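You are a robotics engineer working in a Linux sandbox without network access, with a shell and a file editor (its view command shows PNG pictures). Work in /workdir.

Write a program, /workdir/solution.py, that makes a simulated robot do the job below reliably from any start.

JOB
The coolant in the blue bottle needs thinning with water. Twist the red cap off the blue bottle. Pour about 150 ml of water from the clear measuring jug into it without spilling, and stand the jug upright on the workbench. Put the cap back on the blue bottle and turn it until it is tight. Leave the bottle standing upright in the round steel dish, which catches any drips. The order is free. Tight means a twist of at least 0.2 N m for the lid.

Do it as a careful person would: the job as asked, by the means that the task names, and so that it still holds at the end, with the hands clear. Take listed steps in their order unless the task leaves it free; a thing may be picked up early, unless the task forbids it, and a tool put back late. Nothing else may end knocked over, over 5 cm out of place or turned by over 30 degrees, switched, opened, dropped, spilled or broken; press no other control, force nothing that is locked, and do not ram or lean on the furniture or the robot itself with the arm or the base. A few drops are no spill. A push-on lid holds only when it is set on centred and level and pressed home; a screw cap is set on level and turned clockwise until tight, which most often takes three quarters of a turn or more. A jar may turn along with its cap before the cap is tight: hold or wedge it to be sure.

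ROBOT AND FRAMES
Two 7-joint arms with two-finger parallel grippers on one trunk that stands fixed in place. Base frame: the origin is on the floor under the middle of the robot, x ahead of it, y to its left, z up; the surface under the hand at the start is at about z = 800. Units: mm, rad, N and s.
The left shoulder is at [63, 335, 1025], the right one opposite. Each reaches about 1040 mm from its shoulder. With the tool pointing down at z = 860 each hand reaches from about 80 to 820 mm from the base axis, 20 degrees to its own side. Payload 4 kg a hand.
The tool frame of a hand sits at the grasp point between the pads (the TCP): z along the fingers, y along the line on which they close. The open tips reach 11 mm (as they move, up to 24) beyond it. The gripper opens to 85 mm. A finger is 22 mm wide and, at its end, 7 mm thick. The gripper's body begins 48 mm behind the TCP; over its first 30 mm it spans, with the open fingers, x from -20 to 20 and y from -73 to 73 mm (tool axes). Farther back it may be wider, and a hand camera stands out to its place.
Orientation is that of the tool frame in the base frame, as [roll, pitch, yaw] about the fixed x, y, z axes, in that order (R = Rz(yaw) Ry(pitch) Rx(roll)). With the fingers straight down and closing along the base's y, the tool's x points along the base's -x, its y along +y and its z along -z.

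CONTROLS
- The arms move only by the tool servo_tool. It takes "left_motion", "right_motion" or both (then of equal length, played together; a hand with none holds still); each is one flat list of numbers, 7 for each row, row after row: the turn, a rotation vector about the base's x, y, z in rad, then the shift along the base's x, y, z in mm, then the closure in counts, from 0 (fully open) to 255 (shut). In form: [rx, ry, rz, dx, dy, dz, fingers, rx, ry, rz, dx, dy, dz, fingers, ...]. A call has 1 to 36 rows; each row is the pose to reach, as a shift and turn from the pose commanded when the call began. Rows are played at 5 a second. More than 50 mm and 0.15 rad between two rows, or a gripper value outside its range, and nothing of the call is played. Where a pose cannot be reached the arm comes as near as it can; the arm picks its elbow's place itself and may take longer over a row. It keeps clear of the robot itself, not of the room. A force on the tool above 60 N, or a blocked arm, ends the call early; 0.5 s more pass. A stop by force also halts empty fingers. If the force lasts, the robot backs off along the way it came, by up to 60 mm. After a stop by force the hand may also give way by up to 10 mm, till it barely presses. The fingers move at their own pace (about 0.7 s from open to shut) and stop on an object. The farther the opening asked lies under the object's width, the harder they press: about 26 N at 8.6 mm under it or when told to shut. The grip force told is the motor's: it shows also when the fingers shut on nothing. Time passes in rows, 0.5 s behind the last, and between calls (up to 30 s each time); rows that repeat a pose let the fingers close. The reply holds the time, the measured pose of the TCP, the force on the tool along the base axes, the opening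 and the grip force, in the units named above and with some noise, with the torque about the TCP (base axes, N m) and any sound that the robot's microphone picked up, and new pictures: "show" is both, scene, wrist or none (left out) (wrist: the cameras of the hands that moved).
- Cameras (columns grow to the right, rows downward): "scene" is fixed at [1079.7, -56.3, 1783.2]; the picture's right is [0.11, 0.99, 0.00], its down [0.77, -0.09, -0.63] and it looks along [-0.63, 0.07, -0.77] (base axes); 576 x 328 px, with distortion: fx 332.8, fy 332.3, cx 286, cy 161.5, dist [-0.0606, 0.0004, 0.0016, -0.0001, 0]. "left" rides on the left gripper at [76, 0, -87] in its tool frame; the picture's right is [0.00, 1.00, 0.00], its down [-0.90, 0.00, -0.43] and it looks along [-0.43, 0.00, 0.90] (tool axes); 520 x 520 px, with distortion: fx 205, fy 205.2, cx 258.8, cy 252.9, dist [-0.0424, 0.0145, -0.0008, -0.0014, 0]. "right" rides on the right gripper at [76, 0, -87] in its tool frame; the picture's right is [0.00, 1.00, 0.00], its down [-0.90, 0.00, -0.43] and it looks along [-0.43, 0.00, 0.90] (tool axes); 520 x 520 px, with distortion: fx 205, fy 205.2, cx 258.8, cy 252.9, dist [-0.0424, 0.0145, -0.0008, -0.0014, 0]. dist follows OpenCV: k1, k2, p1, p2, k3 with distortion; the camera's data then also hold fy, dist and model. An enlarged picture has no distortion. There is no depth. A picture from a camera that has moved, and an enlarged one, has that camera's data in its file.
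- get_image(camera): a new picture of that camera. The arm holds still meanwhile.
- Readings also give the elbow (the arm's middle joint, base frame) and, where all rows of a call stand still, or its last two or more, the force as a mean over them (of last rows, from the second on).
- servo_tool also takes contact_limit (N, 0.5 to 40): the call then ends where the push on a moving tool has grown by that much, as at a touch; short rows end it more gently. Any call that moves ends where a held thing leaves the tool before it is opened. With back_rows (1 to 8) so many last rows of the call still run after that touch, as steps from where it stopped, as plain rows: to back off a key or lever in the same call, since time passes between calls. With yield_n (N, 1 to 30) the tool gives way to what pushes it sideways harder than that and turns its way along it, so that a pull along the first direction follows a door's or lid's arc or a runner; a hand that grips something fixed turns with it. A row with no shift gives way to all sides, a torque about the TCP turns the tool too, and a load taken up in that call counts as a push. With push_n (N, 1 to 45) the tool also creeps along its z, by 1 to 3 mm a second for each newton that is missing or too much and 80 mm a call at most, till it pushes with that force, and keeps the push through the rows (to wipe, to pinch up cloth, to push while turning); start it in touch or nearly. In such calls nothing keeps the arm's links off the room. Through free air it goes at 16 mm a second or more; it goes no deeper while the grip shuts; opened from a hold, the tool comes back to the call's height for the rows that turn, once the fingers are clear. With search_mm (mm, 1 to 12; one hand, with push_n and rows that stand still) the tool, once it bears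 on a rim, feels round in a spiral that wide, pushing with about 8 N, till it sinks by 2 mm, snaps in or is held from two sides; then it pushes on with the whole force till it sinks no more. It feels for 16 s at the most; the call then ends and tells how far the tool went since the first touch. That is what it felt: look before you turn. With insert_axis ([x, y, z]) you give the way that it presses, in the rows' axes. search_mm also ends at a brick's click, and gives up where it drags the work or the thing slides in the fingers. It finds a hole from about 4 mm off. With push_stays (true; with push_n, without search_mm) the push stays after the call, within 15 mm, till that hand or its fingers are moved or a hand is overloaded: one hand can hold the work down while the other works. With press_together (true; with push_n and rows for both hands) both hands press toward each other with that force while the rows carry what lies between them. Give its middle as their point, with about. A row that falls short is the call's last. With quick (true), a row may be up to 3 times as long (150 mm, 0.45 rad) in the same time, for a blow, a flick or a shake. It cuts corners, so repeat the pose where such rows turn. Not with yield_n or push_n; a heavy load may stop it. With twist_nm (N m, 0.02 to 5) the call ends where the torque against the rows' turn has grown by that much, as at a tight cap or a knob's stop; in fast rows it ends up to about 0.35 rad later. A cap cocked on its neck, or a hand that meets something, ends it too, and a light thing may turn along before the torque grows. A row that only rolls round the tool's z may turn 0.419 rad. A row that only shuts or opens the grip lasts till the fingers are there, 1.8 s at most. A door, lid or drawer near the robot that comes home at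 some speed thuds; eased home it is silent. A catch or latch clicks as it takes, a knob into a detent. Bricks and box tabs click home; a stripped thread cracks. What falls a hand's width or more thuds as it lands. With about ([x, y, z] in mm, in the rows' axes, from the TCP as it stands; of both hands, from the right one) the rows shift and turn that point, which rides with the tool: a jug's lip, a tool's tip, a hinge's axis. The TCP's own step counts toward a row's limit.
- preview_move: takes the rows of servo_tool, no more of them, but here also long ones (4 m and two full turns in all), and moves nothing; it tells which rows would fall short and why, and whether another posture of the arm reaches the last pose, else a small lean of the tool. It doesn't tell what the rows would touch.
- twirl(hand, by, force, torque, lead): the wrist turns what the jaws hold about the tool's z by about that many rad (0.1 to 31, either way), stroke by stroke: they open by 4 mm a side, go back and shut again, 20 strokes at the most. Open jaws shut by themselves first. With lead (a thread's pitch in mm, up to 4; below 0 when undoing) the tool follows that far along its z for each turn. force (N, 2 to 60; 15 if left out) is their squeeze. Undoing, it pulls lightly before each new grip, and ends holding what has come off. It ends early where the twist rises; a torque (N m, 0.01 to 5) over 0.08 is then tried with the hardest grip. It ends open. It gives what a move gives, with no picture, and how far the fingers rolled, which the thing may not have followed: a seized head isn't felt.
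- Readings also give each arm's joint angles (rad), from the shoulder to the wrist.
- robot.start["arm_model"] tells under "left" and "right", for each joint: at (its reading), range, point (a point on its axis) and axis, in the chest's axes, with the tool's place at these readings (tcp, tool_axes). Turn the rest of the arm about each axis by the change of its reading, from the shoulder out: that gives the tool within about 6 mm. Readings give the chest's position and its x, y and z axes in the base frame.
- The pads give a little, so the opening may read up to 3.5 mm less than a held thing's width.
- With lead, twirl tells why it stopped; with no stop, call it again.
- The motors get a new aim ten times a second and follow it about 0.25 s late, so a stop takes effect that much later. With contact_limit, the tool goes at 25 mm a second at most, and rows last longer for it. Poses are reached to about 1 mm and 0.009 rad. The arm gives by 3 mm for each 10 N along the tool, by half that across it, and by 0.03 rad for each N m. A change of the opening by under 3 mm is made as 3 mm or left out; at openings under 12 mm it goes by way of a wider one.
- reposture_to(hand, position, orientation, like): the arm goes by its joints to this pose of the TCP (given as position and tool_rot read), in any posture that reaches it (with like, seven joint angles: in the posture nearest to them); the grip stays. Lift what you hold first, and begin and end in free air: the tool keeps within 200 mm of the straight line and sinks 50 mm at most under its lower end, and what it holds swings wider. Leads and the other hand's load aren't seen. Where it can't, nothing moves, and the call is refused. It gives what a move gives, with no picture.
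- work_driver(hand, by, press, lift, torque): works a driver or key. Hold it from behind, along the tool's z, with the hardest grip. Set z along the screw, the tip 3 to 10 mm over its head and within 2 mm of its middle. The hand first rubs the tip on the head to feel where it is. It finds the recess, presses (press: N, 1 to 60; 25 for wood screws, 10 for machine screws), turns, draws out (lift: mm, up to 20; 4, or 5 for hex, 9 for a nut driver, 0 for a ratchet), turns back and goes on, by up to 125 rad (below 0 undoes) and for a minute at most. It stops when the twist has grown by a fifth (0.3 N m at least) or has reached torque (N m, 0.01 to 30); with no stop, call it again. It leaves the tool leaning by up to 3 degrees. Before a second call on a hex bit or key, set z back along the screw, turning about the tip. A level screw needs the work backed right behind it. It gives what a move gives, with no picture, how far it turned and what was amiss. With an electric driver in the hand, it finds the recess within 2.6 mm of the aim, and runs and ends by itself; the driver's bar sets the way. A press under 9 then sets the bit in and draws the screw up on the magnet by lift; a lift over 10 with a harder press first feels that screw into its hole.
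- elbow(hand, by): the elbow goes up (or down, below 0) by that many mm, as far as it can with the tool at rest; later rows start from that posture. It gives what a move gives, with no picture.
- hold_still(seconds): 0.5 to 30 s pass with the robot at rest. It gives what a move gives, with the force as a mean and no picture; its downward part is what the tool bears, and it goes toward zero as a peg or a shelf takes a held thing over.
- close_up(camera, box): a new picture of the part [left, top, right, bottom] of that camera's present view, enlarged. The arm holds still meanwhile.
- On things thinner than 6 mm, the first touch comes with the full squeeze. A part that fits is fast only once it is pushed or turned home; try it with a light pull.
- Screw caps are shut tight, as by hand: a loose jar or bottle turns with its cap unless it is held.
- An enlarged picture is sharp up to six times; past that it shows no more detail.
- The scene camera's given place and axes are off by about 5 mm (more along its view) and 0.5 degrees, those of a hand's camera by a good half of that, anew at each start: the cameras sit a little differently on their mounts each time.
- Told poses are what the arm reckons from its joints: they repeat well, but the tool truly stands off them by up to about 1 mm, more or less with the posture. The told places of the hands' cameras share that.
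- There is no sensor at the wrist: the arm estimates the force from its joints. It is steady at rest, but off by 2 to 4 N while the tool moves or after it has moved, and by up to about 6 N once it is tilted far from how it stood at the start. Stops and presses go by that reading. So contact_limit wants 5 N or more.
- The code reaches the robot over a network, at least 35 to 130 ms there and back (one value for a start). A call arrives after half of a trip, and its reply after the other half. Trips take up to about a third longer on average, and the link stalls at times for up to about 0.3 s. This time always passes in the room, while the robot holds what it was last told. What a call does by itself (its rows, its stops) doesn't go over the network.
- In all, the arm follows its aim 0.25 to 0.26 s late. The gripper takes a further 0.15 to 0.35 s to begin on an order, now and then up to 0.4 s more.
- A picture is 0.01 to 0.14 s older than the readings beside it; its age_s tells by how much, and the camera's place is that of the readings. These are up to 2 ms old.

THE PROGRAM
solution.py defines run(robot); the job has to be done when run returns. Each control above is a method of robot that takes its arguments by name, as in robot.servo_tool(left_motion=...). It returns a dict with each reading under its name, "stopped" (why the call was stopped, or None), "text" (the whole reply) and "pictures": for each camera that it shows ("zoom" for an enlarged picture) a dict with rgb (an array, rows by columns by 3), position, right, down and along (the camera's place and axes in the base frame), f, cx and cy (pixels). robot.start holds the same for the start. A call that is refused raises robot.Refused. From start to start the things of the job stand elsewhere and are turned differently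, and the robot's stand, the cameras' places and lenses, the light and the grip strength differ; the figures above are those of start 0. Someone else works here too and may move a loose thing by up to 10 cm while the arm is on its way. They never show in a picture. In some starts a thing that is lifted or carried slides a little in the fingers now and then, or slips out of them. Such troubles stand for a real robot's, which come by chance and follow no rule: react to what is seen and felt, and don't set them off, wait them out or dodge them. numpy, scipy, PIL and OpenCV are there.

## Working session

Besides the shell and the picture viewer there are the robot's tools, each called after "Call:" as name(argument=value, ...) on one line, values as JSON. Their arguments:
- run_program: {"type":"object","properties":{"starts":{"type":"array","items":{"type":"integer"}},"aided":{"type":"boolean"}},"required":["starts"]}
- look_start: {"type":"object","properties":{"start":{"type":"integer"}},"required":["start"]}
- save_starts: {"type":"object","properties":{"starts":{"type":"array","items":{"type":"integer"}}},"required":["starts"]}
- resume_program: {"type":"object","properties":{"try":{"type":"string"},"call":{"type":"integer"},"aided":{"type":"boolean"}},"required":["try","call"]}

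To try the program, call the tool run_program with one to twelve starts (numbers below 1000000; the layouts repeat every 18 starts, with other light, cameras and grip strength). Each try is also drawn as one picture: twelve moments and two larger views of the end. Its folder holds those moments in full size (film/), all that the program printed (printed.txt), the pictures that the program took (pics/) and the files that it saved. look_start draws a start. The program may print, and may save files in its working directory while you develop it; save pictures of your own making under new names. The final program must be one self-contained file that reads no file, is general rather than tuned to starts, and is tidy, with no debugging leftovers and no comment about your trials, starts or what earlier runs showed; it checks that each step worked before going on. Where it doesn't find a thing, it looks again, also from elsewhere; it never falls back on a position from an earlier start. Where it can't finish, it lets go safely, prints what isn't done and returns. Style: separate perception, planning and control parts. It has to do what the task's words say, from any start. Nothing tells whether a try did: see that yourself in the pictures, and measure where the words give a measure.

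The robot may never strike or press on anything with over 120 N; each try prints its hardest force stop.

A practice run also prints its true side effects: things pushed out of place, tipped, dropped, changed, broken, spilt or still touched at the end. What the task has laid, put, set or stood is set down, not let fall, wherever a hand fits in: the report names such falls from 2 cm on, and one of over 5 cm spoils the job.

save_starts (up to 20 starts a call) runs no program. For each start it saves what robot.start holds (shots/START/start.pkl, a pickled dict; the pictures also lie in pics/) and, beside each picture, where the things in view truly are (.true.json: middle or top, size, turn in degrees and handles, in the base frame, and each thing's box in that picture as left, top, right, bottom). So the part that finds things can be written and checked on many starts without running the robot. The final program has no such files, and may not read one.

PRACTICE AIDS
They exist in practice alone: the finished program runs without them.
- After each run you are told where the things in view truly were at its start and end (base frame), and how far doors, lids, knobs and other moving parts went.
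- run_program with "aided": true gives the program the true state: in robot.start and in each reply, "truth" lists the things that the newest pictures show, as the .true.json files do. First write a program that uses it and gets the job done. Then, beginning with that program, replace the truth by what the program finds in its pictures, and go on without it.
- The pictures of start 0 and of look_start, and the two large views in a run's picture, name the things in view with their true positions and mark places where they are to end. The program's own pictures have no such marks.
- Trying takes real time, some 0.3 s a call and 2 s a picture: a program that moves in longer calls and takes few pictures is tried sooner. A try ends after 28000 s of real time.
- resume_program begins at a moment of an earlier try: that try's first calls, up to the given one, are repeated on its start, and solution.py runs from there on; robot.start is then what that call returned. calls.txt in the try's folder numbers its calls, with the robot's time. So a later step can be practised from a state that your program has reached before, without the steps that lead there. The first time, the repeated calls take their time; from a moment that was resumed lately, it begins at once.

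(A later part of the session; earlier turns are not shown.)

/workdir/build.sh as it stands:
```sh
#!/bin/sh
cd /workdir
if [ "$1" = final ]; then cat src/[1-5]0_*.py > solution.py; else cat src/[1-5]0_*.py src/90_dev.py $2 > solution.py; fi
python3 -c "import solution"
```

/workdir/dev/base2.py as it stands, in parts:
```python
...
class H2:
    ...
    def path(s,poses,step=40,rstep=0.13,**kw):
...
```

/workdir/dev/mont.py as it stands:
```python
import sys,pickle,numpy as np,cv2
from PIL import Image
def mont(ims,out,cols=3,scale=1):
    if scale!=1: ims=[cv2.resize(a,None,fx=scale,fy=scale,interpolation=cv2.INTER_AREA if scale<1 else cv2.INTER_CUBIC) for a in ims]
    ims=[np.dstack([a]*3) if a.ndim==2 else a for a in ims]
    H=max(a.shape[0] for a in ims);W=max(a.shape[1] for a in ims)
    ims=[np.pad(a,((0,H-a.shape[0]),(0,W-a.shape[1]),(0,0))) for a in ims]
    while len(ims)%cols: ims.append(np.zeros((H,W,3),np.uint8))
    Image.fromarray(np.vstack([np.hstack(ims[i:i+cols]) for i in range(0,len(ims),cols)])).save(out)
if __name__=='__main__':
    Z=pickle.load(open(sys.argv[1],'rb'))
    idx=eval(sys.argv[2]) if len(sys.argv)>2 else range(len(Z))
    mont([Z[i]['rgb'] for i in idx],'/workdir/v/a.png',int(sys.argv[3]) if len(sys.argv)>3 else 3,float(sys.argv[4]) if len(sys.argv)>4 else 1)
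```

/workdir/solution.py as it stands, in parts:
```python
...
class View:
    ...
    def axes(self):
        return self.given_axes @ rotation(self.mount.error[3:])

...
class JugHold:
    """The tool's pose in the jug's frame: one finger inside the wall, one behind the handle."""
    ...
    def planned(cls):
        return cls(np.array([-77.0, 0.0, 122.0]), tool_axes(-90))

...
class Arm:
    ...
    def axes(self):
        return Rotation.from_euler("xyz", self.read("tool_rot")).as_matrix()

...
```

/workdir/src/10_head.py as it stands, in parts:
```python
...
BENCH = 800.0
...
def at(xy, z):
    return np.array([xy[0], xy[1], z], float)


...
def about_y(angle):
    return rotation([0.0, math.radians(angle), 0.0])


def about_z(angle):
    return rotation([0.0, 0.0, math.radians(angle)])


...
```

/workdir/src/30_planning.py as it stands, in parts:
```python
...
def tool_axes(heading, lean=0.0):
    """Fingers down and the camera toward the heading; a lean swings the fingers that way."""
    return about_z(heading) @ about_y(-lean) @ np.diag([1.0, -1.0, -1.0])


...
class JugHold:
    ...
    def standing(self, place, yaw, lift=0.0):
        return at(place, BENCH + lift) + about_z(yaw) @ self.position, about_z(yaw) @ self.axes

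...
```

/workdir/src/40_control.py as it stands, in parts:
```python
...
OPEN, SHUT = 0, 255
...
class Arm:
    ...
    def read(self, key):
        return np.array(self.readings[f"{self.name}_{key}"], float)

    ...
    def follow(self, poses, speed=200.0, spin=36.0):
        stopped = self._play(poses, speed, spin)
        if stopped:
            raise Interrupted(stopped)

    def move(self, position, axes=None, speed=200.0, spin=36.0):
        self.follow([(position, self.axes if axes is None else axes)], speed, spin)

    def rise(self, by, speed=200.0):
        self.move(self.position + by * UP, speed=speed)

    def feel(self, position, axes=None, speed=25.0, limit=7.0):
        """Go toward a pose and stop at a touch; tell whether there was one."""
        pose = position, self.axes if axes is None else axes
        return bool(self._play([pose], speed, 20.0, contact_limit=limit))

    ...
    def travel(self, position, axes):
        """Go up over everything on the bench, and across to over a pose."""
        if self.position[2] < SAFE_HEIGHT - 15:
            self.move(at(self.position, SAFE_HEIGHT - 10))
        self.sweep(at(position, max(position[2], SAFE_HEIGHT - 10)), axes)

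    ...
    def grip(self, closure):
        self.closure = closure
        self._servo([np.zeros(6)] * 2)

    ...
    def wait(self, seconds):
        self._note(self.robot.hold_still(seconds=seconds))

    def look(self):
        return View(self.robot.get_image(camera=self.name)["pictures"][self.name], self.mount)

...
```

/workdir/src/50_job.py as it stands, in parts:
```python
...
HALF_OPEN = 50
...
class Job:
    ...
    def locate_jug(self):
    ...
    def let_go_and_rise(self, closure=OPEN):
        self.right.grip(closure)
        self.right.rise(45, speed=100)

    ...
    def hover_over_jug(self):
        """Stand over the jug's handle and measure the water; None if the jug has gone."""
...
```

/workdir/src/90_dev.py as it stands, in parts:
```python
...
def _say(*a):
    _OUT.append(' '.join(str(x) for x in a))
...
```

View /workdir/v/a.png

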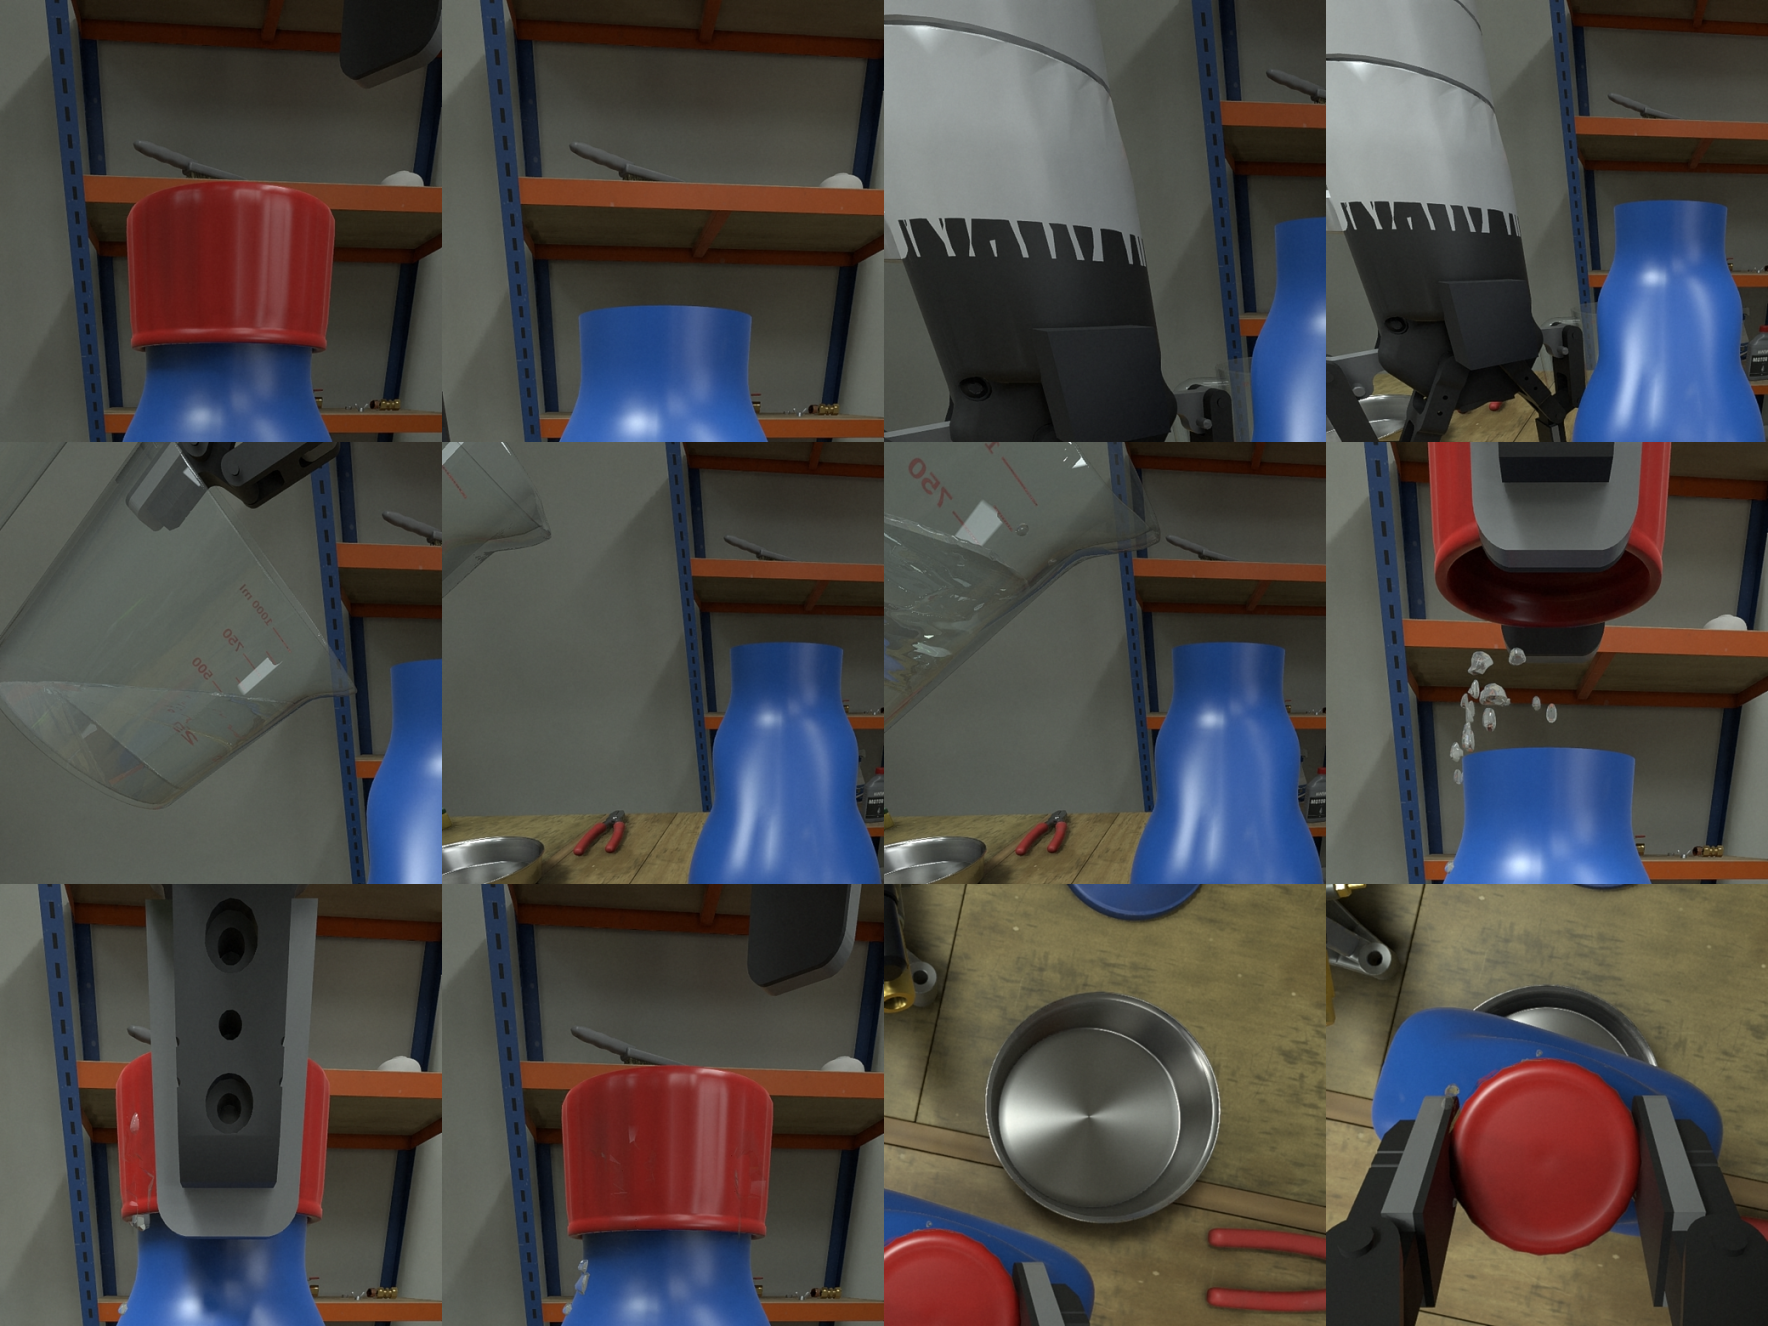

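```bash
cd /workdir; cat > dev/t16.py <<'E'
import sys; sys.path.insert(0,'/workdir')
from solution import *
import pickle
for r in sys.argv[1:]:
    L=pickle.load(open(r+'/views.pkl','rb')); print(r)
    for i,l in enumerate(L):
        R=l['readings']
        if 45<R['right_opening']<52:
            p=np.array(R['right_position']); A=Rotation.from_euler('xyz',R['right_tool_rot']).as_matrix(); h=JugHold.planned()
            Jx=A@h.axes.T; c=p+Jx@(np.array([-14,0,72.5])-h.position); J=l['truth']['measuring jug']
            print(i,l['tag'][:20],'tilt nominal %.1f true'%np.degrees(np.arccos(Jx[2,2])),J['tilt'],'yaw',J['yaw'],'centre err in jug frame',((J['centre']-c)@Jx).round(1),R['right_opening'],R['right_joint angles'],R['right_elbow'])
E
python3 dev/t16.py runs/014_start31 runs/014_start20; ls runs/014_start20/film
```

```text
runs/014_start31
19 pour<<module><_run_c tilt nominal 49.9 true 54 yaw 0.0 centre err in jug frame [-4.  -0.4 -8.3] 48.3 [0.66, 0.188, 0.232, 1.728, 0.639, 0.501, 0.677] [127.0, -284.7, 1437.9]
20 pour<<module><_run_c tilt nominal 49.8 true 54 yaw -1.0 centre err in jug frame [-4.  -0.6 -8.2] 48.3 [0.929, 0.494, 0.204, 1.239, 0.649, 0.85, 0.492] [183.9, -172.8, 1395.1]
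21 pour<<module><_run_c tilt nominal 49.8 true 53 yaw -1.0 centre err in jug frame [ -3.1  -0.4 -11. ] 48.3 [1.021, 0.419, 0.22, 1.356, 0.712, 0.867, 0.389] [154.8, -186.0, 1408.9]
runs/014_start20
00_0s.png
01_15s.png
02_25s.png
03_41s.png
04_53s.png
05_69s.png
06_114s.png
07_132s.png
08_153s.png
09_185s.png
10_210s.png
11_226s.png
```

View /workdir/runs/014_start20/film.png

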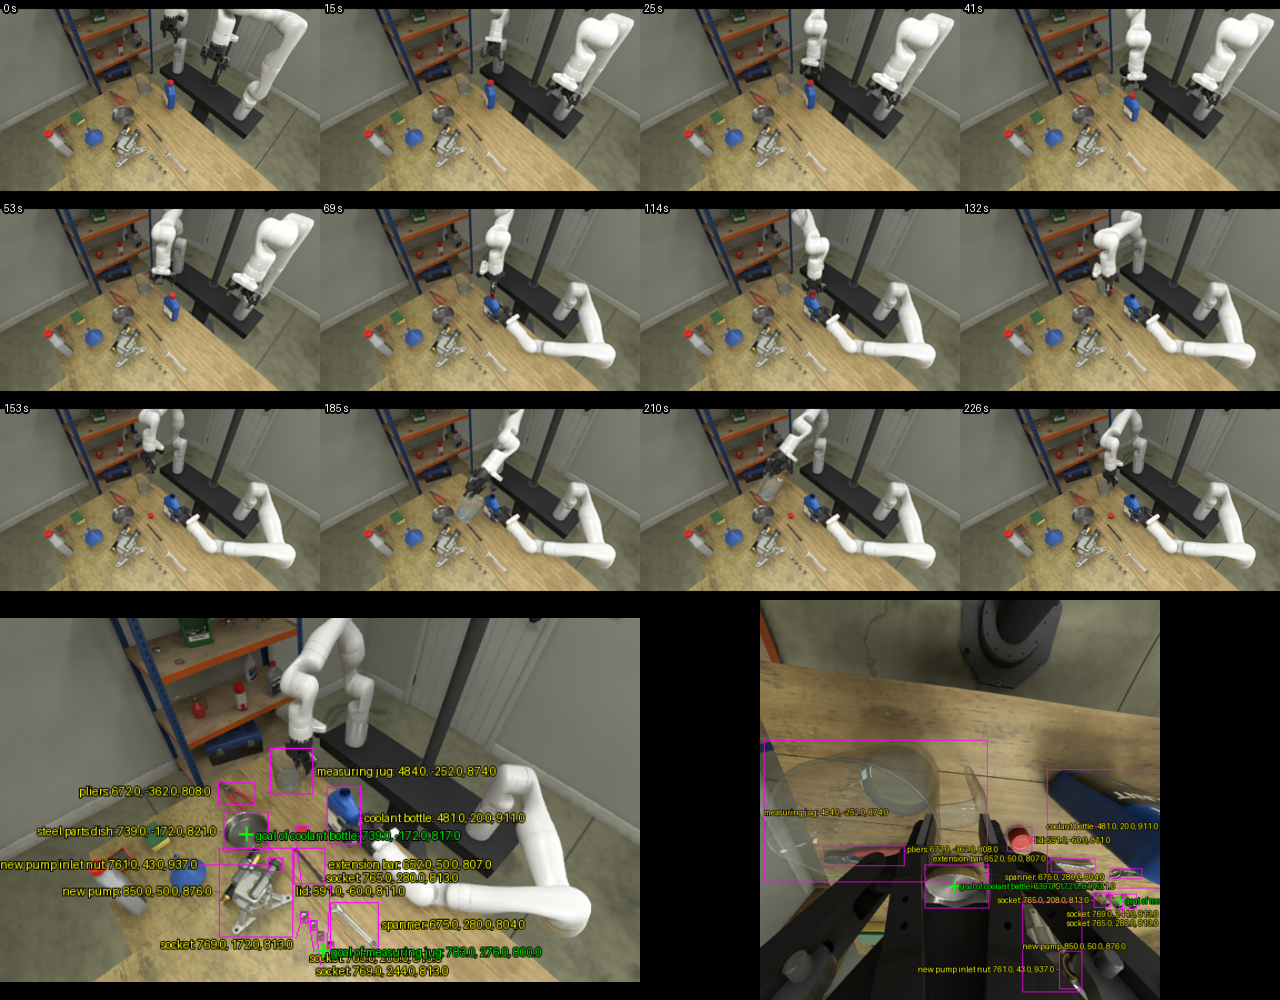

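```bash
cd /workdir; sed -i 's/45<R\[.right_opening.\]<52/l["arm"]=="left" and "pour" in l["tag"]/' dev/t16.py; python3 dev/t16.py runs/014_start20; python3 - <<'E'
import pickle,sys
sys.path.insert(0,'dev')
from mont import mont
import numpy as np
from PIL import Image
L=pickle.load(open('runs/014_start20/views.pkl','rb'))
mont([l['pic']['rgb'] for l in L if l['arm']=='left'][-3:],'v/a.png',3,1.1)
E
ls runs/014_start20/pics | tail -5; grep -n "tilt\|opening" -r dev/griptest.py | head; cat runs/008_start24/printed.txt | cut -c1-250 | tail -20;  cat runs/009_start24/printed.txt | cut -c1-250 | tail -22
```

```text
runs/014_start20
16 pour<<module><_run_c tilt nominal 0.0 true 0 yaw 97.0 centre err in jug frame [-273.9  -82.    51.5] 68.9 [0.506, 0.827, 0.077, 1.171, -0.061, 1.147, -1.304] [334.0, -185.1, 1309.0]
17 pour<<module><_run_c tilt nominal 0.0 true 0 yaw 97.0 centre err in jug frame [-273.9  -82.    51.5] 68.9 [0.506, 0.827, 0.077, 1.171, -0.061, 1.147, -1.304] [334.0, -185.1, 1309.0]
20 pour<<module><_run_c tilt nominal 50.7 true 44 yaw 3.0 centre err in jug frame [  3.2   0.8 -21.3] 40.5 [0.824, 0.169, 0.483, 1.773, 0.529, 0.431, 0.794] [115.0, -280.0, 1439.0]
21 pour<<module><_run_c tilt nominal 50.9 true 44 yaw 3.0 centre err in jug frame [  2.2   1.1 -20.9] 40.5 [1.058, 0.471, 0.445, 1.316, 0.525, 0.754, 0.574] [159.9, -163.9, 1398.2]
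22 pour<<module><_run_c tilt nominal 51.0 true 44 yaw 3.0 centre err in jug frame [  2.8   1.1 -20.6] 40.5 [1.178, 0.394, 0.478, 1.435, 0.613, 0.773, 0.457] [128.0, -180.8, 1412.1]
094_zoom.png
097_zoom.json
097_zoom.png
099_zoom.json
099_zoom.png
120:        print('  ',tag,o['stopped'],'open',o['right_opening'],'gf',o['right_gripper_force'],'F',o['right_contact_force'],'z',o['right_position'][2],J and (J['centre'],J['yaw'],'tilt',J['tilt'],J['foot_top_z']))
147:    for tilt,r,z in [(45,84,128),(65,86,129),(90,86,130)]:
148:        test(f'arm {tilt} {r} {z}',[-r,0,z],[np.sin(t(tilt)),0,-np.cos(t(tilt))],[np.cos(t(tilt)),0,np.sin(t(tilt))])
left_opening: 56.8
left_gripper_force: 24.2
left_joint angles: [-0.609, 1.559, -1.176, 1.508, -0.419, 0.843, 2.101]
left_elbow: [399.9, 578.0, 1036.0]
right_position: [555.8, 8.3, 1036.3]
right_tool_rot: [3.141, 0.007, -3.051]
right_contact_force: [-1.8, -0.1, -2.4]
right_torque: [-0.06, -0.19, -0.02]
right_opening: 39.2
right_gripper_force: 24.6
right_joint angles: [0.632, 0.74, 0.091, 0.798, -0.059, 1.599, 2.665]
right_elbow: [292.0, -166.9, 1335.1]
chest position: [0.1, 0.1, 1024.8]
chest axes: [[1.0, 0.0, 0.0], [0.0, 1.0, 0.0], [0.0, 0.0, 1.0]]
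fingers rolled: -5.777
strokes: 4
stopped: it has come off its thread and is still held
cap up t 85.4 L [558.7  42.2 921.7] 56.8 [0.7, -0.8, -2.7] R [ 555.5    8.1 1061.9] 39.2 [-2.1, 0.7, -1.4] [-0.28, -0.25, -0.03]
      coolant bottle {'centre': [556.0, 9.0, 912.0], 'yaw': 85.0, 'tilt': 0, 'foot_top_z': [800.0, 1023.0]}
      lid {'centre': [556.0, 8.0, 1049.0], 'yaw': 56.0, 'tilt': 0, 'foot_top_z': [1038.0, 1060.0]}
['stopped', 'text', 'time', 'left_position', 'left_tool_rot', 'left_contact_force', 'left_mean force', 'left_torque', 'left_opening', 'left_gripper_force', 'left_joint angles', 'left_elbow', 'right_position', 'right_tool_rot', 'right_contact_force', 
   STOP right  stopped in row 11 (right hand): the force on the tool changed by as much as was asked; the commanded pose now lies on the row's line, as far along as the tool got
   TEXT ["stopped in row 11 (right hand): the force on the tool changed by as much as was asked; the commanded pose now lies on the row's line, as far along as the tool got"]
cap down t 93.6 L [558.9  42.1 922.2] 56.8 [0.8, 0.8, -2.2] R [ 640.  -129.9  823.7] 39.2 [4.4, -0.6, 2.3]
      lid [[640.0, -130.0, 811.0], -19.0, 0, [800.0, 822.0]]
cap left t 98.1 L [558.9  42.1 922.2] 56.8 [0.6, 0.7, -1.8] R [ 639.7 -130.5 1100.1] 65.2 [1.7, -1.5, -0.3]
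      lid [[640.0, -130.0, 811.0], -19.0, 0, [800.0, 822.0]]
      measuring jug [[482.0, -302.0, 872.0], 60.0, 0, [800.0, 945.0]]
q7 ~ 139.00106974067177
jug gripped t 110.9 L [558.9  42.2 922.1] 56.8 [0.5, 0.5, -1.8] R [ 513.9 -247.7  922.8] 49.2 [-2.6, 1.3, 3.1]
      measuring jug [[483.0, -302.0, 873.0], 60.0, 0, [800.0, 946.0]]
jug lifted t 114.3 L [559.1  42.1 930. ] 56.8 [0.9, 0.4, -5.8] R [ 513.3 -247.2  950.9] 48.8 [-0.4, 1.5, -5.8]
      measuring jug [[482.0, -301.0, 900.0], 60.0, 0, [828.0, 973.0]]
      coolant bottle [[556.0, 9.0, 919.0], 85.0, 0, [807.0, 1031.0]]
staged t 123.3 L [559.1  42.1 930. ] 56.8 [0.4, 1.6, -6.0] R [ 687.8    9.5 1150.1] 48.8 [0.5, -0.6, -4.7]
      measuring jug [[681.0, 10.0, 1070.0], -1.0, 46, [957.0, 1183.0]]
      coolant bottle [[556.0, 9.0, 919.0], 85.0, 0, [807.0, 1031.0]]
[1.    0.572 0.607 1.105 0.108 0.864 0.942] [190.0, -139.0, 1377.1]
at mouth t 125.9 L [558.6  42.  929.4] 56.8 [-1.2, 2.0, -9.6] R [ 674.7    8.7 1135.5] 48.8 [3.6, 0.3, -1.0]
      measuring jug [[675.0, 8.0, 1055.0], 0.0, 50, [942.0, 1169.0]]
```

View /workdir/v/a.png

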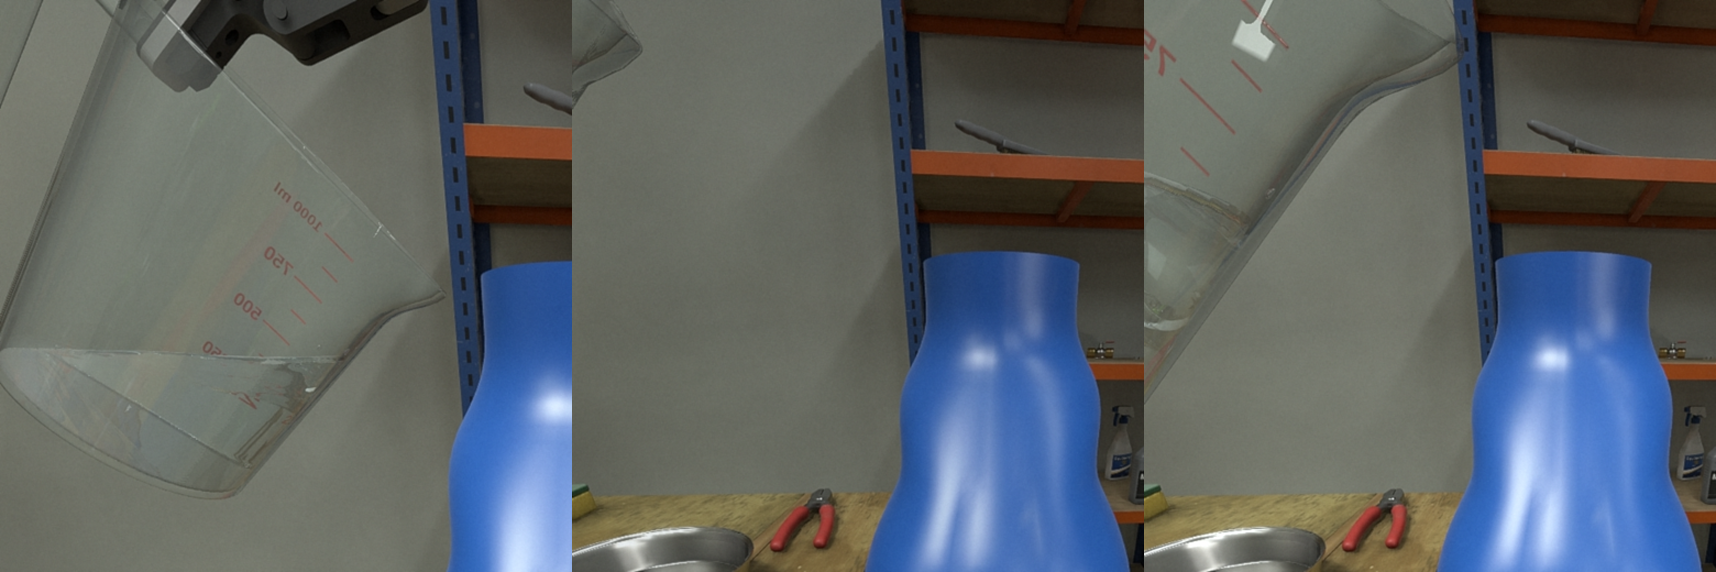

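```bash
cd /workdir; cat > dev/exp7.py <<'E'

def _exp(robot):
    job = Job(robot); R = job.right
    job.left.travel(job.left.reach.shoulder + [340, 0, 180], tool_axes(0))
    for depth in (122., 108.):
        h = JugHold(np.array([-77., 0, depth]), tool_axes(-90))
        def tell(tag):
            R.look(); J = _T['measuring jug']; Jx = R.axes @ h.axes.T; c = R.position + Jx @ (np.array([-14, 0, 72.5]) - h.position)
            _say(f'{depth} {tag} t{robot.t:.0f} tilt %.1f true' % np.degrees(np.arccos(min(Jx[2, 2], 1))), J['tilt'], ((J['centre'] - c) @ Jx).round(1), R.read('opening'), R.read('gripper_force'))
        job.locate_jug(); job.hover_over_jug(); p, y = job.jug.place, job.jug.yaw
        R.move(*h.standing(p, y, 55)); R.feel(*h.standing(p, y)); R.grip(SHUT); tell('shut')
        R.rise(15, speed=30); tell('lift15')
        R.wait(8); tell('wait')
        R.move(*h.standing(p, y, 60), speed=80); tell('lift60')
        for k in range(3):
            R.follow([h.standing(p + [0, -60], y, 60), h.standing(p, y, 60)], speed=60); tell('move')
        def tilted(t):
            Jx = about_z(y) @ about_y(t); return at(p, BENCH + 140) + Jx @ (h.position - [0, 0, 72]), Jx @ h.axes
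        R.follow([tilted(t) for t in (0, 10, 20, 30)], speed=80, spin=12); tell('tilt')
        R.wait(5); tell('wait')
        R.follow([tilted(t) for t in (20, 10, 0)], speed=80, spin=12); tell('back')
        R.move(*h.standing(p, y, 40)); R.feel(*h.standing(p, y, -8), speed=20, limit=6.)
        job.let_go_and_rise(HALF_OPEN)
_run = _exp
E
./build.sh dev dev/exp7.py; sed -n 125,160p dev/griptest.py
```

```text
        R.goto(p-z*back,g=g0)
        o=R.goto(p,step=15,contact_limit=10)
        R.goto(g=255); o=R.goto(show='both'); rep('shut',o)
        o=R.goto(p+[0,0,30],step=6,show='scene'); rep('lift',o)
        robot.hold_still(seconds=15)
        o=R.goto(show='scene'); rep('15s',o)
        o=R.goto(p,step=6)
        R.goto(g=g0); R.goto(); R.goto(p-z*back); o=R.goto(p-z*back+[0,0,100],show='scene'); upd(o)
    def turn(yaw):
        p=st['o']+st['R']@[-76,0,128]; d=(np.radians(yaw-st['J']['yaw'])+np.pi)%(2*np.pi)-np.pi
        K=Kin(s,'right'); c=[]
        for sg in (1,-1):
            Rm=st['R']@frame([0,0,-1],[sg,0,0]); q=best_q(K,p+[0,0,120],Rm,np.array(R.last['right_joint angles']))
            c.append((max(abs(q[6]),abs(q[6]+d)),sg))
        Rm=st['R']@frame([0,0,-1],[min(c)[1],0,0])
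        repost(R,p+[0,0,120],Rm); R.goto(g=110); R.goto(p,step=20); R.goto(g=255); R.goto()
        n=int(abs(d)/0.12)+1
        for k in range(1,n+1):
            Q=Rz(d*k/n); o=R.goto(st['o']+Q@(p-st['o']),Q@Rm)
        R.goto(g=110); R.goto(); o=R.goto(R.p+[0,0,120],show='scene'); rep('turned',o)
    turn(-90)
    t=np.radians
    for tilt,r,z in [(45,84,128),(65,86,129),(90,86,130)]:
        test(f'arm {tilt} {r} {z}',[-r,0,z],[np.sin(t(tilt)),0,-np.cos(t(tilt))],[np.cos(t(tilt)),0,np.sin(t(tilt))])
    test('wall+handle',[-78,0,122],[0,0,-1],[0,1,0],g0=60)
    turn(-180)
    test('arm vertical closing',[-75,-3,131],[0,1,0],[-1,0,0],g0=170)
    test('bar radial closing',[-95,-3,100],[0,1,0],[0,0,1],g0=185)
```

Call:
run_program(starts=[20,31,24,36,43], aided=true)

```text
start 20: the program ran to its end; ended at 136 s after 70 calls; force stops 0; side effects: none; picture: runs/015_start20/film.png
truly, at the start (base frame, mm): coolant bottle middle [417.0, -64.0, 911.0], turned -115.0 degrees; measuring jug middle [482.0, -258.0, 872.0], turned 97.0 degrees; workbench top [783.0, 276.0, 800.0], turned -90.0 degrees; steel parts dish middle [739.0, -172.0, 821.0], turned -85.0 degrees; lid middle [417.0, -64.0, 1015.0], turned -115.0 degrees
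truly, at the end (base frame, mm): coolant bottle middle [417.0, -64.0, 911.0], turned -115.0 degrees; measuring jug middle [482.0, -253.0, 872.0], turned 104.0 degrees; workbench top [783.0, 276.0, 800.0], turned -90.0 degrees; steel parts dish middle [739.0, -172.0, 821.0], turned -85.0 degrees; lid middle [417.0, -64.0, 1015.0], turned -115.0 degrees; pliers middle [672.0, -362.0, 808.0], turned -82.0 degrees; extension bar middle [652.0, 50.0, 807.0], turned 2.0 degrees; new pump inlet nut middle [761.0, 43.0, 937.0], turned to -0.0 degrees (shut 0.0, open 360.0); new pump middle [850.0, 50.0, 876.0], turned 110.0 degrees
truly, parts that move: new pump inlet nut turns from 0 (shut) to 360 (open) degrees: -0 at the start, -0 to -0 on the way, -0 at the end; new pump soap barb slides from 0 (shut) to 0 (open) mm: 0 at the start, 0 to 0 on the way, 0 at the end

start 31: the program ran to its end; ended at 126 s after 66 calls; force stops 0; side effects: none; picture: runs/015_start31/film.png
truly, at the start (base frame, mm): coolant bottle middle [579.0, 118.0, 911.0], turned 176.0 degrees; measuring jug middle [522.0, -243.0, 872.0], turned 27.0 degrees; workbench top [833.0, 276.0, 800.0], turned -90.0 degrees; steel parts dish middle [803.0, -174.0, 821.0], turned -172.0 degrees; lid middle [579.0, 118.0, 1015.0], turned 176.0 degrees
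truly, at the end (base frame, mm): coolant bottle middle [579.0, 118.0, 911.0], turned 176.0 degrees; measuring jug middle [519.0, -251.0, 872.0], turned 32.0 degrees; workbench top [833.0, 276.0, 800.0], turned -90.0 degrees; steel parts dish middle [803.0, -174.0, 821.0], turned -172.0 degrees; pliers middle [722.0, -362.0, 808.0], turned -82.0 degrees; lid middle [579.0, 118.0, 1015.0], turned 176.0 degrees; extension bar middle [702.0, 50.0, 807.0], turned 2.0 degrees; new pump inlet nut middle [811.0, 43.0, 937.0], turned to -0.0 degrees (shut 0.0, open 360.0); new pump middle [900.0, 50.0, 876.0], turned 110.0 degrees
truly, parts that move: new pump inlet nut turns from 0 (shut) to 360 (open) degrees: -0 at the start, -0 to -0 on the way, -0 at the end; new pump soap barb slides from 0 (shut) to 0 (open) mm: 0 at the start, 0 to 0 on the way, 0 at the end

start 24: the program ran to its end; ended at 131 s after 66 calls; force stops 0; side effects: none; picture: runs/015_start24/film.png
truly, at the start (base frame, mm): coolant bottle middle [494.0, -90.0, 911.0], turned 3.0 degrees; measuring jug middle [482.0, -302.0, 872.0], turned 60.0 degrees; workbench top [833.0, 326.0, 800.0], turned -90.0 degrees; steel parts dish middle [775.0, -120.0, 821.0], turned -90.0 degrees; lid middle [494.0, -90.0, 1015.0], turned 3.0 degrees
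truly, at the end (base frame, mm): coolant bottle middle [494.0, -90.0, 911.0], turned 3.0 degrees; measuring jug middle [479.0, -306.0, 872.0], turned 59.0 degrees; workbench top [833.0, 326.0, 800.0], turned -90.0 degrees; steel parts dish middle [775.0, -120.0, 821.0], turned -90.0 degrees; lid middle [494.0, -90.0, 1015.0], turned 3.0 degrees; pliers middle [723.0, -312.0, 808.0], turned -82.0 degrees; extension bar middle [702.0, 100.0, 807.0], turned 2.0 degrees

start 36: the program ran to its end; ended at 122 s after 66 calls; force stops 0; side effects: none; picture: runs/015_start36/film.png
truly, at the start (base frame, mm): coolant bottle middle [523.0, -48.0, 911.0], turned -20.0 degrees; measuring jug middle [412.0, -254.0, 872.0], turned -142.0 degrees; workbench top [733.0, 326.0, 800.0], turned -90.0 degrees; steel parts dish middle [675.0, -120.0, 821.0], turned -90.0 degrees; lid middle [523.0, -48.0, 1015.0], turned -20.0 degrees
truly, at the end (base frame, mm): coolant bottle middle [523.0, -48.0, 911.0], turned -20.0 degrees; measuring jug middle [409.0, -257.0, 872.0], turned -149.0 degrees; workbench top [733.0, 326.0, 800.0], turned -90.0 degrees; steel parts dish middle [675.0, -120.0, 821.0], turned -90.0 degrees; lid middle [523.0, -48.0, 1015.0], turned -20.0 degrees; pliers middle [623.0, -312.0, 808.0], turned -82.0 degrees

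start 43: the program ran to its end; ended at 122 s after 66 calls; force stops 0; side effects: none; picture: runs/015_start43/film.png
truly, at the start (base frame, mm): coolant bottle middle [387.0, -112.0, 911.0], turned -40.0 degrees; measuring jug middle [416.0, -331.0, 872.0], turned -173.0 degrees; workbench top [732.0, 327.0, 800.0], turned -90.0 degrees; steel parts dish middle [675.0, -120.0, 821.0], turned -90.0 degrees; lid middle [387.0, -112.0, 1015.0], turned -40.0 degrees
truly, at the end (base frame, mm): coolant bottle middle [387.0, -112.0, 911.0], turned -40.0 degrees; measuring jug middle [412.0, -333.0, 872.0], turned -176.0 degrees; workbench top [732.0, 327.0, 800.0], turned -90.0 degrees; steel parts dish middle [675.0, -120.0, 821.0], turned -90.0 degrees; lid middle [387.0, -112.0, 1015.0], turned -40.0 degrees; pliers middle [623.0, -312.0, 808.0], turned -82.0 degrees
```

```bash
cd /workdir; for d in runs/015*; do echo $d; grep -v "locate_jug\|hover_over" $d/log.txt | cut -c1-200; done
```

```text
runs/015_start20
122.0 shut t32 tilt 0.4 true 0 [-1.2 -2.3 -0.2] 49.1 43.0
122.0 lift15 t34 tilt 0.4 true 1 [-1.3 -0.5 -1.9] 48.9 41.2
122.0 wait t42 tilt 0.1 true 1 [-1.2 -0.5 -1.5] 48.9 41.3
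122.0 lift60 t44 tilt 0.1 true 1 [-1.7 -0.8 -1.6] 48.9 40.9
122.0 move t47 tilt 0.2 true 3 [-3.3 -0.6 -5.1] 48.3 39.8
122.0 move t49 tilt 0.3 true 3 [-3.2 -0.9 -4.4] 48.3 39.6
122.0 move t52 tilt 0.1 true 4 [-3.5 -0.9 -4.8] 48.3 39.4
122.0 tilt t56 tilt 29.9 true 33 [-2.9 -0.9 -4.9] 48.3 39.7
122.0 wait t62 tilt 29.8 true 33 [-2.9 -1.  -4.9] 48.3 39.7
122.0 back t66 tilt 0.3 true 4 [-3.3 -1.6 -4.9] 48.3 39.7
  [34 t70] servo_tool _servo<_play<feel<_exp | stopped in row 11 (right hand): the force on the tool changed by as much as was asked; the commanded pose now  [] R [477.1, -196.6, 928.4] 48.3
108.0 shut t95 tilt 0.1 true 0 [-2.3 -1.6 -0. ] 50.5 42.3
108.0 lift15 t96 tilt 0.1 true 1 [-1.1 -0.4 -1.3] 49.7 40.1
108.0 wait t105 tilt 0.2 true 1 [-1.4 -0.3 -1. ] 49.7 39.6
108.0 lift60 t106 tilt 0.1 true 1 [-1.7 -0.1 -0.2] 49.7 39.8
108.0 move t109 tilt 0.2 true 0 [-1.9 -0.3 -1. ] 49.7 39.4
108.0 move t112 tilt 0.1 true 0 [-1.4 -0.3 -1.1] 49.7 39.3
108.0 move t115 tilt 0.1 true 0 [-2.1 -0.1 -1.3] 49.7 39.4
108.0 tilt t119 tilt 30.0 true 30 [-1.7 -0.5 -1.5] 49.7 39.3
108.0 wait t125 tilt 29.9 true 30 [-1.8 -0.3 -1.4] 49.7 39.0
108.0 back t129 tilt 0.2 true 2 [-2.4 -1.8 -5.5] 48.3 43.1
  [68 t133] servo_tool _servo<_play<feel<_exp | stopped in row 12 (right hand): the force on the tool changed by as much as was asked; the commanded pose now  [] R [474.6, -192.4, 914.2] 48.3
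cpu 2.2
runs/015_start24
122.0 shut t32 tilt 0.1 true 0 [-1.1  1.3 -1.4] 49.2 24.6
122.0 lift15 t33 tilt 0.0 true 1 [-1.9  0.4 -1.5] 48.8 24.3
122.0 wait t42 tilt 0.1 true 1 [-1.6  0.5 -1.7] 48.8 24.3
122.0 lift60 t43 tilt 0.1 true 1 [-1.6  1.  -2.2] 48.8 23.9
122.0 move t46 tilt 0.1 true 1 [-1.5  0.8 -2.2] 48.8 24.3
122.0 move t49 tilt 0.1 true 1 [-1.5  0.8 -1.7] 48.8 23.9
122.0 move t52 tilt 0.1 true 1 [-1.1  0.2 -2. ] 48.8 24.1
122.0 tilt t56 tilt 29.7 true 31 [-1.   0.8 -1.7] 48.8 24.0
122.0 wait t61 tilt 29.7 true 31 [-1.9  0.3 -2. ] 48.8 24.1
122.0 back t65 tilt 0.3 true 1 [-1.8 -0.3 -2.4] 48.8 24.1
  [32 t69] servo_tool _servo<_play<feel<_exp | stopped in row 12 (right hand): the force on the tool changed by as much as was asked; the commanded pose now  [] R [510.2, -250.5, 924.3] 48.8
108.0 shut t91 tilt 0.1 true 0 [-2.   0.5 -0.6] 50.0 24.7
108.0 lift15 t92 tilt 0.1 true 0 [-2.  -0.  -0.7] 50.0 24.0
108.0 wait t101 tilt 0.2 true 0 [-1.9  0.7 -0.1] 50.0 24.8
108.0 lift60 t102 tilt 0.1 true 0 [-1.7  0.5 -0.2] 50.0 24.6
108.0 move t105 tilt 0.3 true 0 [-1.6  0.1 -0.3] 50.0 24.1
108.0 move t108 tilt 0.2 true 0 [-1.9  0.4 -0.4] 50.0 24.1
108.0 move t111 tilt 0.1 true 0 [-2.6  0.2  0.3] 50.0 24.5
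108.0 tilt t115 tilt 30.0 true 30 [-2.  -0.1 -0.3] 50.0 24.5
108.0 wait t120 tilt 30.0 true 30 [-1.8  0.1 -0.2] 50.0 24.3
108.0 back t124 tilt 0.3 true 0 [-2.4  1.2  0.2] 50.0 24.2
  [64 t128] servo_tool _servo<_play<feel<_exp | stopped in row 13 (right hand): the force on the tool changed by as much as was asked; the commanded pose now  [] R [510.5, -252.4, 908.1] 50.0
cpu 1.7
runs/015_start31
122.0 shut t30 tilt 0.1 true 0 [-1.1 -0.8 -0.4] 49.1 30.7
122.0 lift15 t32 tilt 0.3 true 2 [-2.1 -0.  -2.5] 48.7 30.9
122.0 wait t40 tilt 0.4 true 2 [-1.7 -0.1 -2.1] 48.7 30.4
122.0 lift60 t42 tilt 0.2 true 2 [-2.4  0.9 -2. ] 48.7 30.8
122.0 move t44 tilt 0.1 true 2 [-1.5  0.6 -2.8] 48.7 30.4
122.0 move t47 tilt 0.2 true 2 [-1.5  0.7 -2.5] 48.7 30.6
122.0 move t50 tilt 0.0 true 2 [-2.6  0.7 -2.4] 48.7 30.0
122.0 tilt t54 tilt 30.0 true 31 [-1.9  1.  -2.9] 48.7 30.2
122.0 wait t60 tilt 30.0 true 31 [-1.7  0.8 -2.6] 48.7 30.8
122.0 back t64 tilt 0.7 true 3 [-1.7  0.9 -2.6] 48.7 30.7
  [32 t67] servo_tool _servo<_play<feel<_exp | stopped in row 12 (right hand): the force on the tool changed by as much as was asked; the commanded pose now  [] R [573.4, -219.2, 926.3] 48.7
108.0 shut t87 tilt 0.5 true 0 [-1.9 -1.6 -1. ] 50.0 31.4
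108.0 lift15 t88 tilt 0.4 true 1 [-2.1 -0.4 -0.6] 49.6 29.6
108.0 wait t97 tilt 0.3 true 1 [-1.4  0.6 -0.9] 49.6 30.2
108.0 lift60 t98 tilt 0.2 true 1 [-1.7 -0.5 -1.2] 49.6 30.0
108.0 move t101 tilt 0.3 true 1 [-1.5  0.2 -0.5] 49.6 29.8
108.0 move t104 tilt 0.3 true 0 [-1.3  0.2 -0.3] 49.6 30.1
108.0 move t106 tilt 0.4 true 1 [-2.  -0.3 -1.7] 49.6 29.2
108.0 tilt t110 tilt 30.0 true 30 [-1.8 -0.2 -1. ] 50.0 29.5
108.0 wait t116 tilt 30.2 true 30 [-1.4 -0.5 -1.1] 50.0 28.9
108.0 back t120 tilt 0.1 true 1 [-1.7  0.3 -1. ] 49.6 29.2
  [64 t124] servo_tool _servo<_play<feel<_exp | stopped in row 13 (right hand): the force on the tool changed by as much as was asked; the commanded pose now  [] R [571.9, -219.9, 908.9] 50.0
cpu 1.8
runs/015_start36
122.0 shut t26 tilt 0.1 true 0 [-1.6  0.8 -0.3] 49.1 40.3
122.0 lift15 t28 tilt 0.2 true 0 [-1.5  0.5 -1.6] 49.1 39.9
122.0 wait t36 tilt 0.4 true 0 [-1.6  0.5 -1.1] 49.1 40.4
122.0 lift60 t38 tilt 0.1 true 0 [-1.2  0.5 -0.8] 49.1 40.5
122.0 move t41 tilt 0.2 true 0 [-1.7 -0.4 -0.4] 48.9 39.6
122.0 move t44 tilt 0.1 true 0 [-1.4 -0.3 -1.2] 48.9 39.8
122.0 move t47 tilt 0.1 true 0 [-1.7  0.3 -0.4] 48.9 40.5
122.0 tilt t51 tilt 29.4 true 30 [-1.9 -0.1 -2.1] 48.9 40.2
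122.0 wait t57 tilt 29.8 true 30 [-2.1  0.  -0.5] 48.9 39.5
122.0 back t60 tilt 0.4 true 1 [-1.8  0.6 -0.9] 48.9 40.5
  [32 t64] servo_tool _servo<_play<feel<_exp | stopped in row 12 (right hand): the force on the tool changed by as much as was asked; the commanded pose now  [] R [364.5, -292.5, 922.9] 48.9
108.0 shut t82 tilt 0.3 true 0 [-1.9  0.6 -0.4] 49.9 40.4
108.0 lift15 t84 tilt 0.3 true 2 [ -2.8   0.6 -12.7] 48.9 40.3
108.0 wait t93 tilt 0.3 true 2 [ -3.    0.5 -12.7] 48.9 40.1
108.0 lift60 t94 tilt 0.6 true 3 [ -2.9   0.5 -12.8] 48.9 40.5
108.0 move t97 tilt 0.5 true 2 [ -3.    0.  -12.8] 48.9 40.0
108.0 move t100 tilt 0.1 true 4 [ -4.3   0.2 -18.5] 48.4 39.1
108.0 move t103 tilt 0.1 true 4 [ -4.3   1.6 -22. ] 47.6 36.5
108.0 tilt t107 tilt 29.6 true 34 [ -4.8   1.4 -22. ] 47.6 36.1
108.0 wait t113 tilt 29.8 true 34 [ -4.4   2.1 -22.3] 47.6 36.9
108.0 back t116 tilt 0.8 true 5 [ -4.2   1.9 -22.1] 47.6 37.0
  [64 t119] servo_tool _servo<_play<feel<_exp | stopped in row 7 (right hand): the force on the tool changed by as much as was asked; the commanded pose now l [] R [366.3, -292.2, 932.6] 47.6
cpu 1.6
runs/015_start43
122.0 shut t28 tilt 0.4 true 0 [-1.7  2.2 -0.4] 48.8 32.9
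122.0 lift15 t29 tilt 0.5 true 2 [-1.6  0.5 -2.1] 48.8 33.0
122.0 wait t38 tilt 0.2 true 2 [-2.   0.4 -2.1] 48.8 33.0
122.0 lift60 t39 tilt 0.1 true 2 [-2.3  0.4 -2.5] 48.8 32.6
122.0 move t42 tilt 0.3 true 2 [-1.9  0.1 -2.3] 48.8 32.6
122.0 move t44 tilt 0.0 true 2 [-2.7 -0.  -1.7] 48.8 33.0
122.0 move t47 tilt 0.1 true 2 [-2.1  0.4 -1.7] 48.8 32.8
122.0 tilt t51 tilt 29.5 true 31 [-2.1  0.1 -2.2] 48.8 32.8
122.0 wait t57 tilt 30.0 true 32 [-2.1  0.8 -2.3] 48.8 32.3
122.0 back t60 tilt 0.3 true 3 [-2.6  0.4 -2.4] 48.8 32.0
  [32 t64] servo_tool _servo<_play<feel<_exp | stopped in row 12 (right hand): the force on the tool changed by as much as was asked; the commanded pose now  [] R [355.2, -340.6, 925.9] 48.8
108.0 shut t83 tilt 0.2 true 0 [-1.6  2.3 -0.1] 49.9 33.4
108.0 lift15 t84 tilt 0.4 true 0 [-2.2  2.  -0.3] 49.9 33.7
108.0 wait t93 tilt 0.1 true 0 [-2.4  2.1 -0.1] 49.9 33.6
108.0 lift60 t94 tilt 0.2 true 0 [-1.8  2.2 -0.7] 49.9 33.3
108.0 move t97 tilt 0.1 true 0 [-1.9  2.1 -0.4] 49.9 33.7
108.0 move t99 tilt 0.1 true 0 [-2.2  2.1 -1.1] 49.9 33.3
108.0 move t102 tilt 0.2 true 0 [-1.9  1.5 -0.4] 49.9 33.2
108.0 tilt t106 tilt 29.9 true 30 [-1.8  1.5 -1.1] 49.9 33.2
108.0 wait t111 tilt 30.2 true 30 [-1.1  1.9 -0.6] 49.9 34.1
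108.0 back t115 tilt 0.3 true 0 [-1.5  1.7 -0.7] 49.9 33.8
  [64 t119] servo_tool _servo<_play<feel<_exp | stopped in row 12 (right hand): the force on the tool changed by as much as was asked; the commanded pose now  [] R [351.3, -340.0, 908.6] 49.9
cpu 1.9
```

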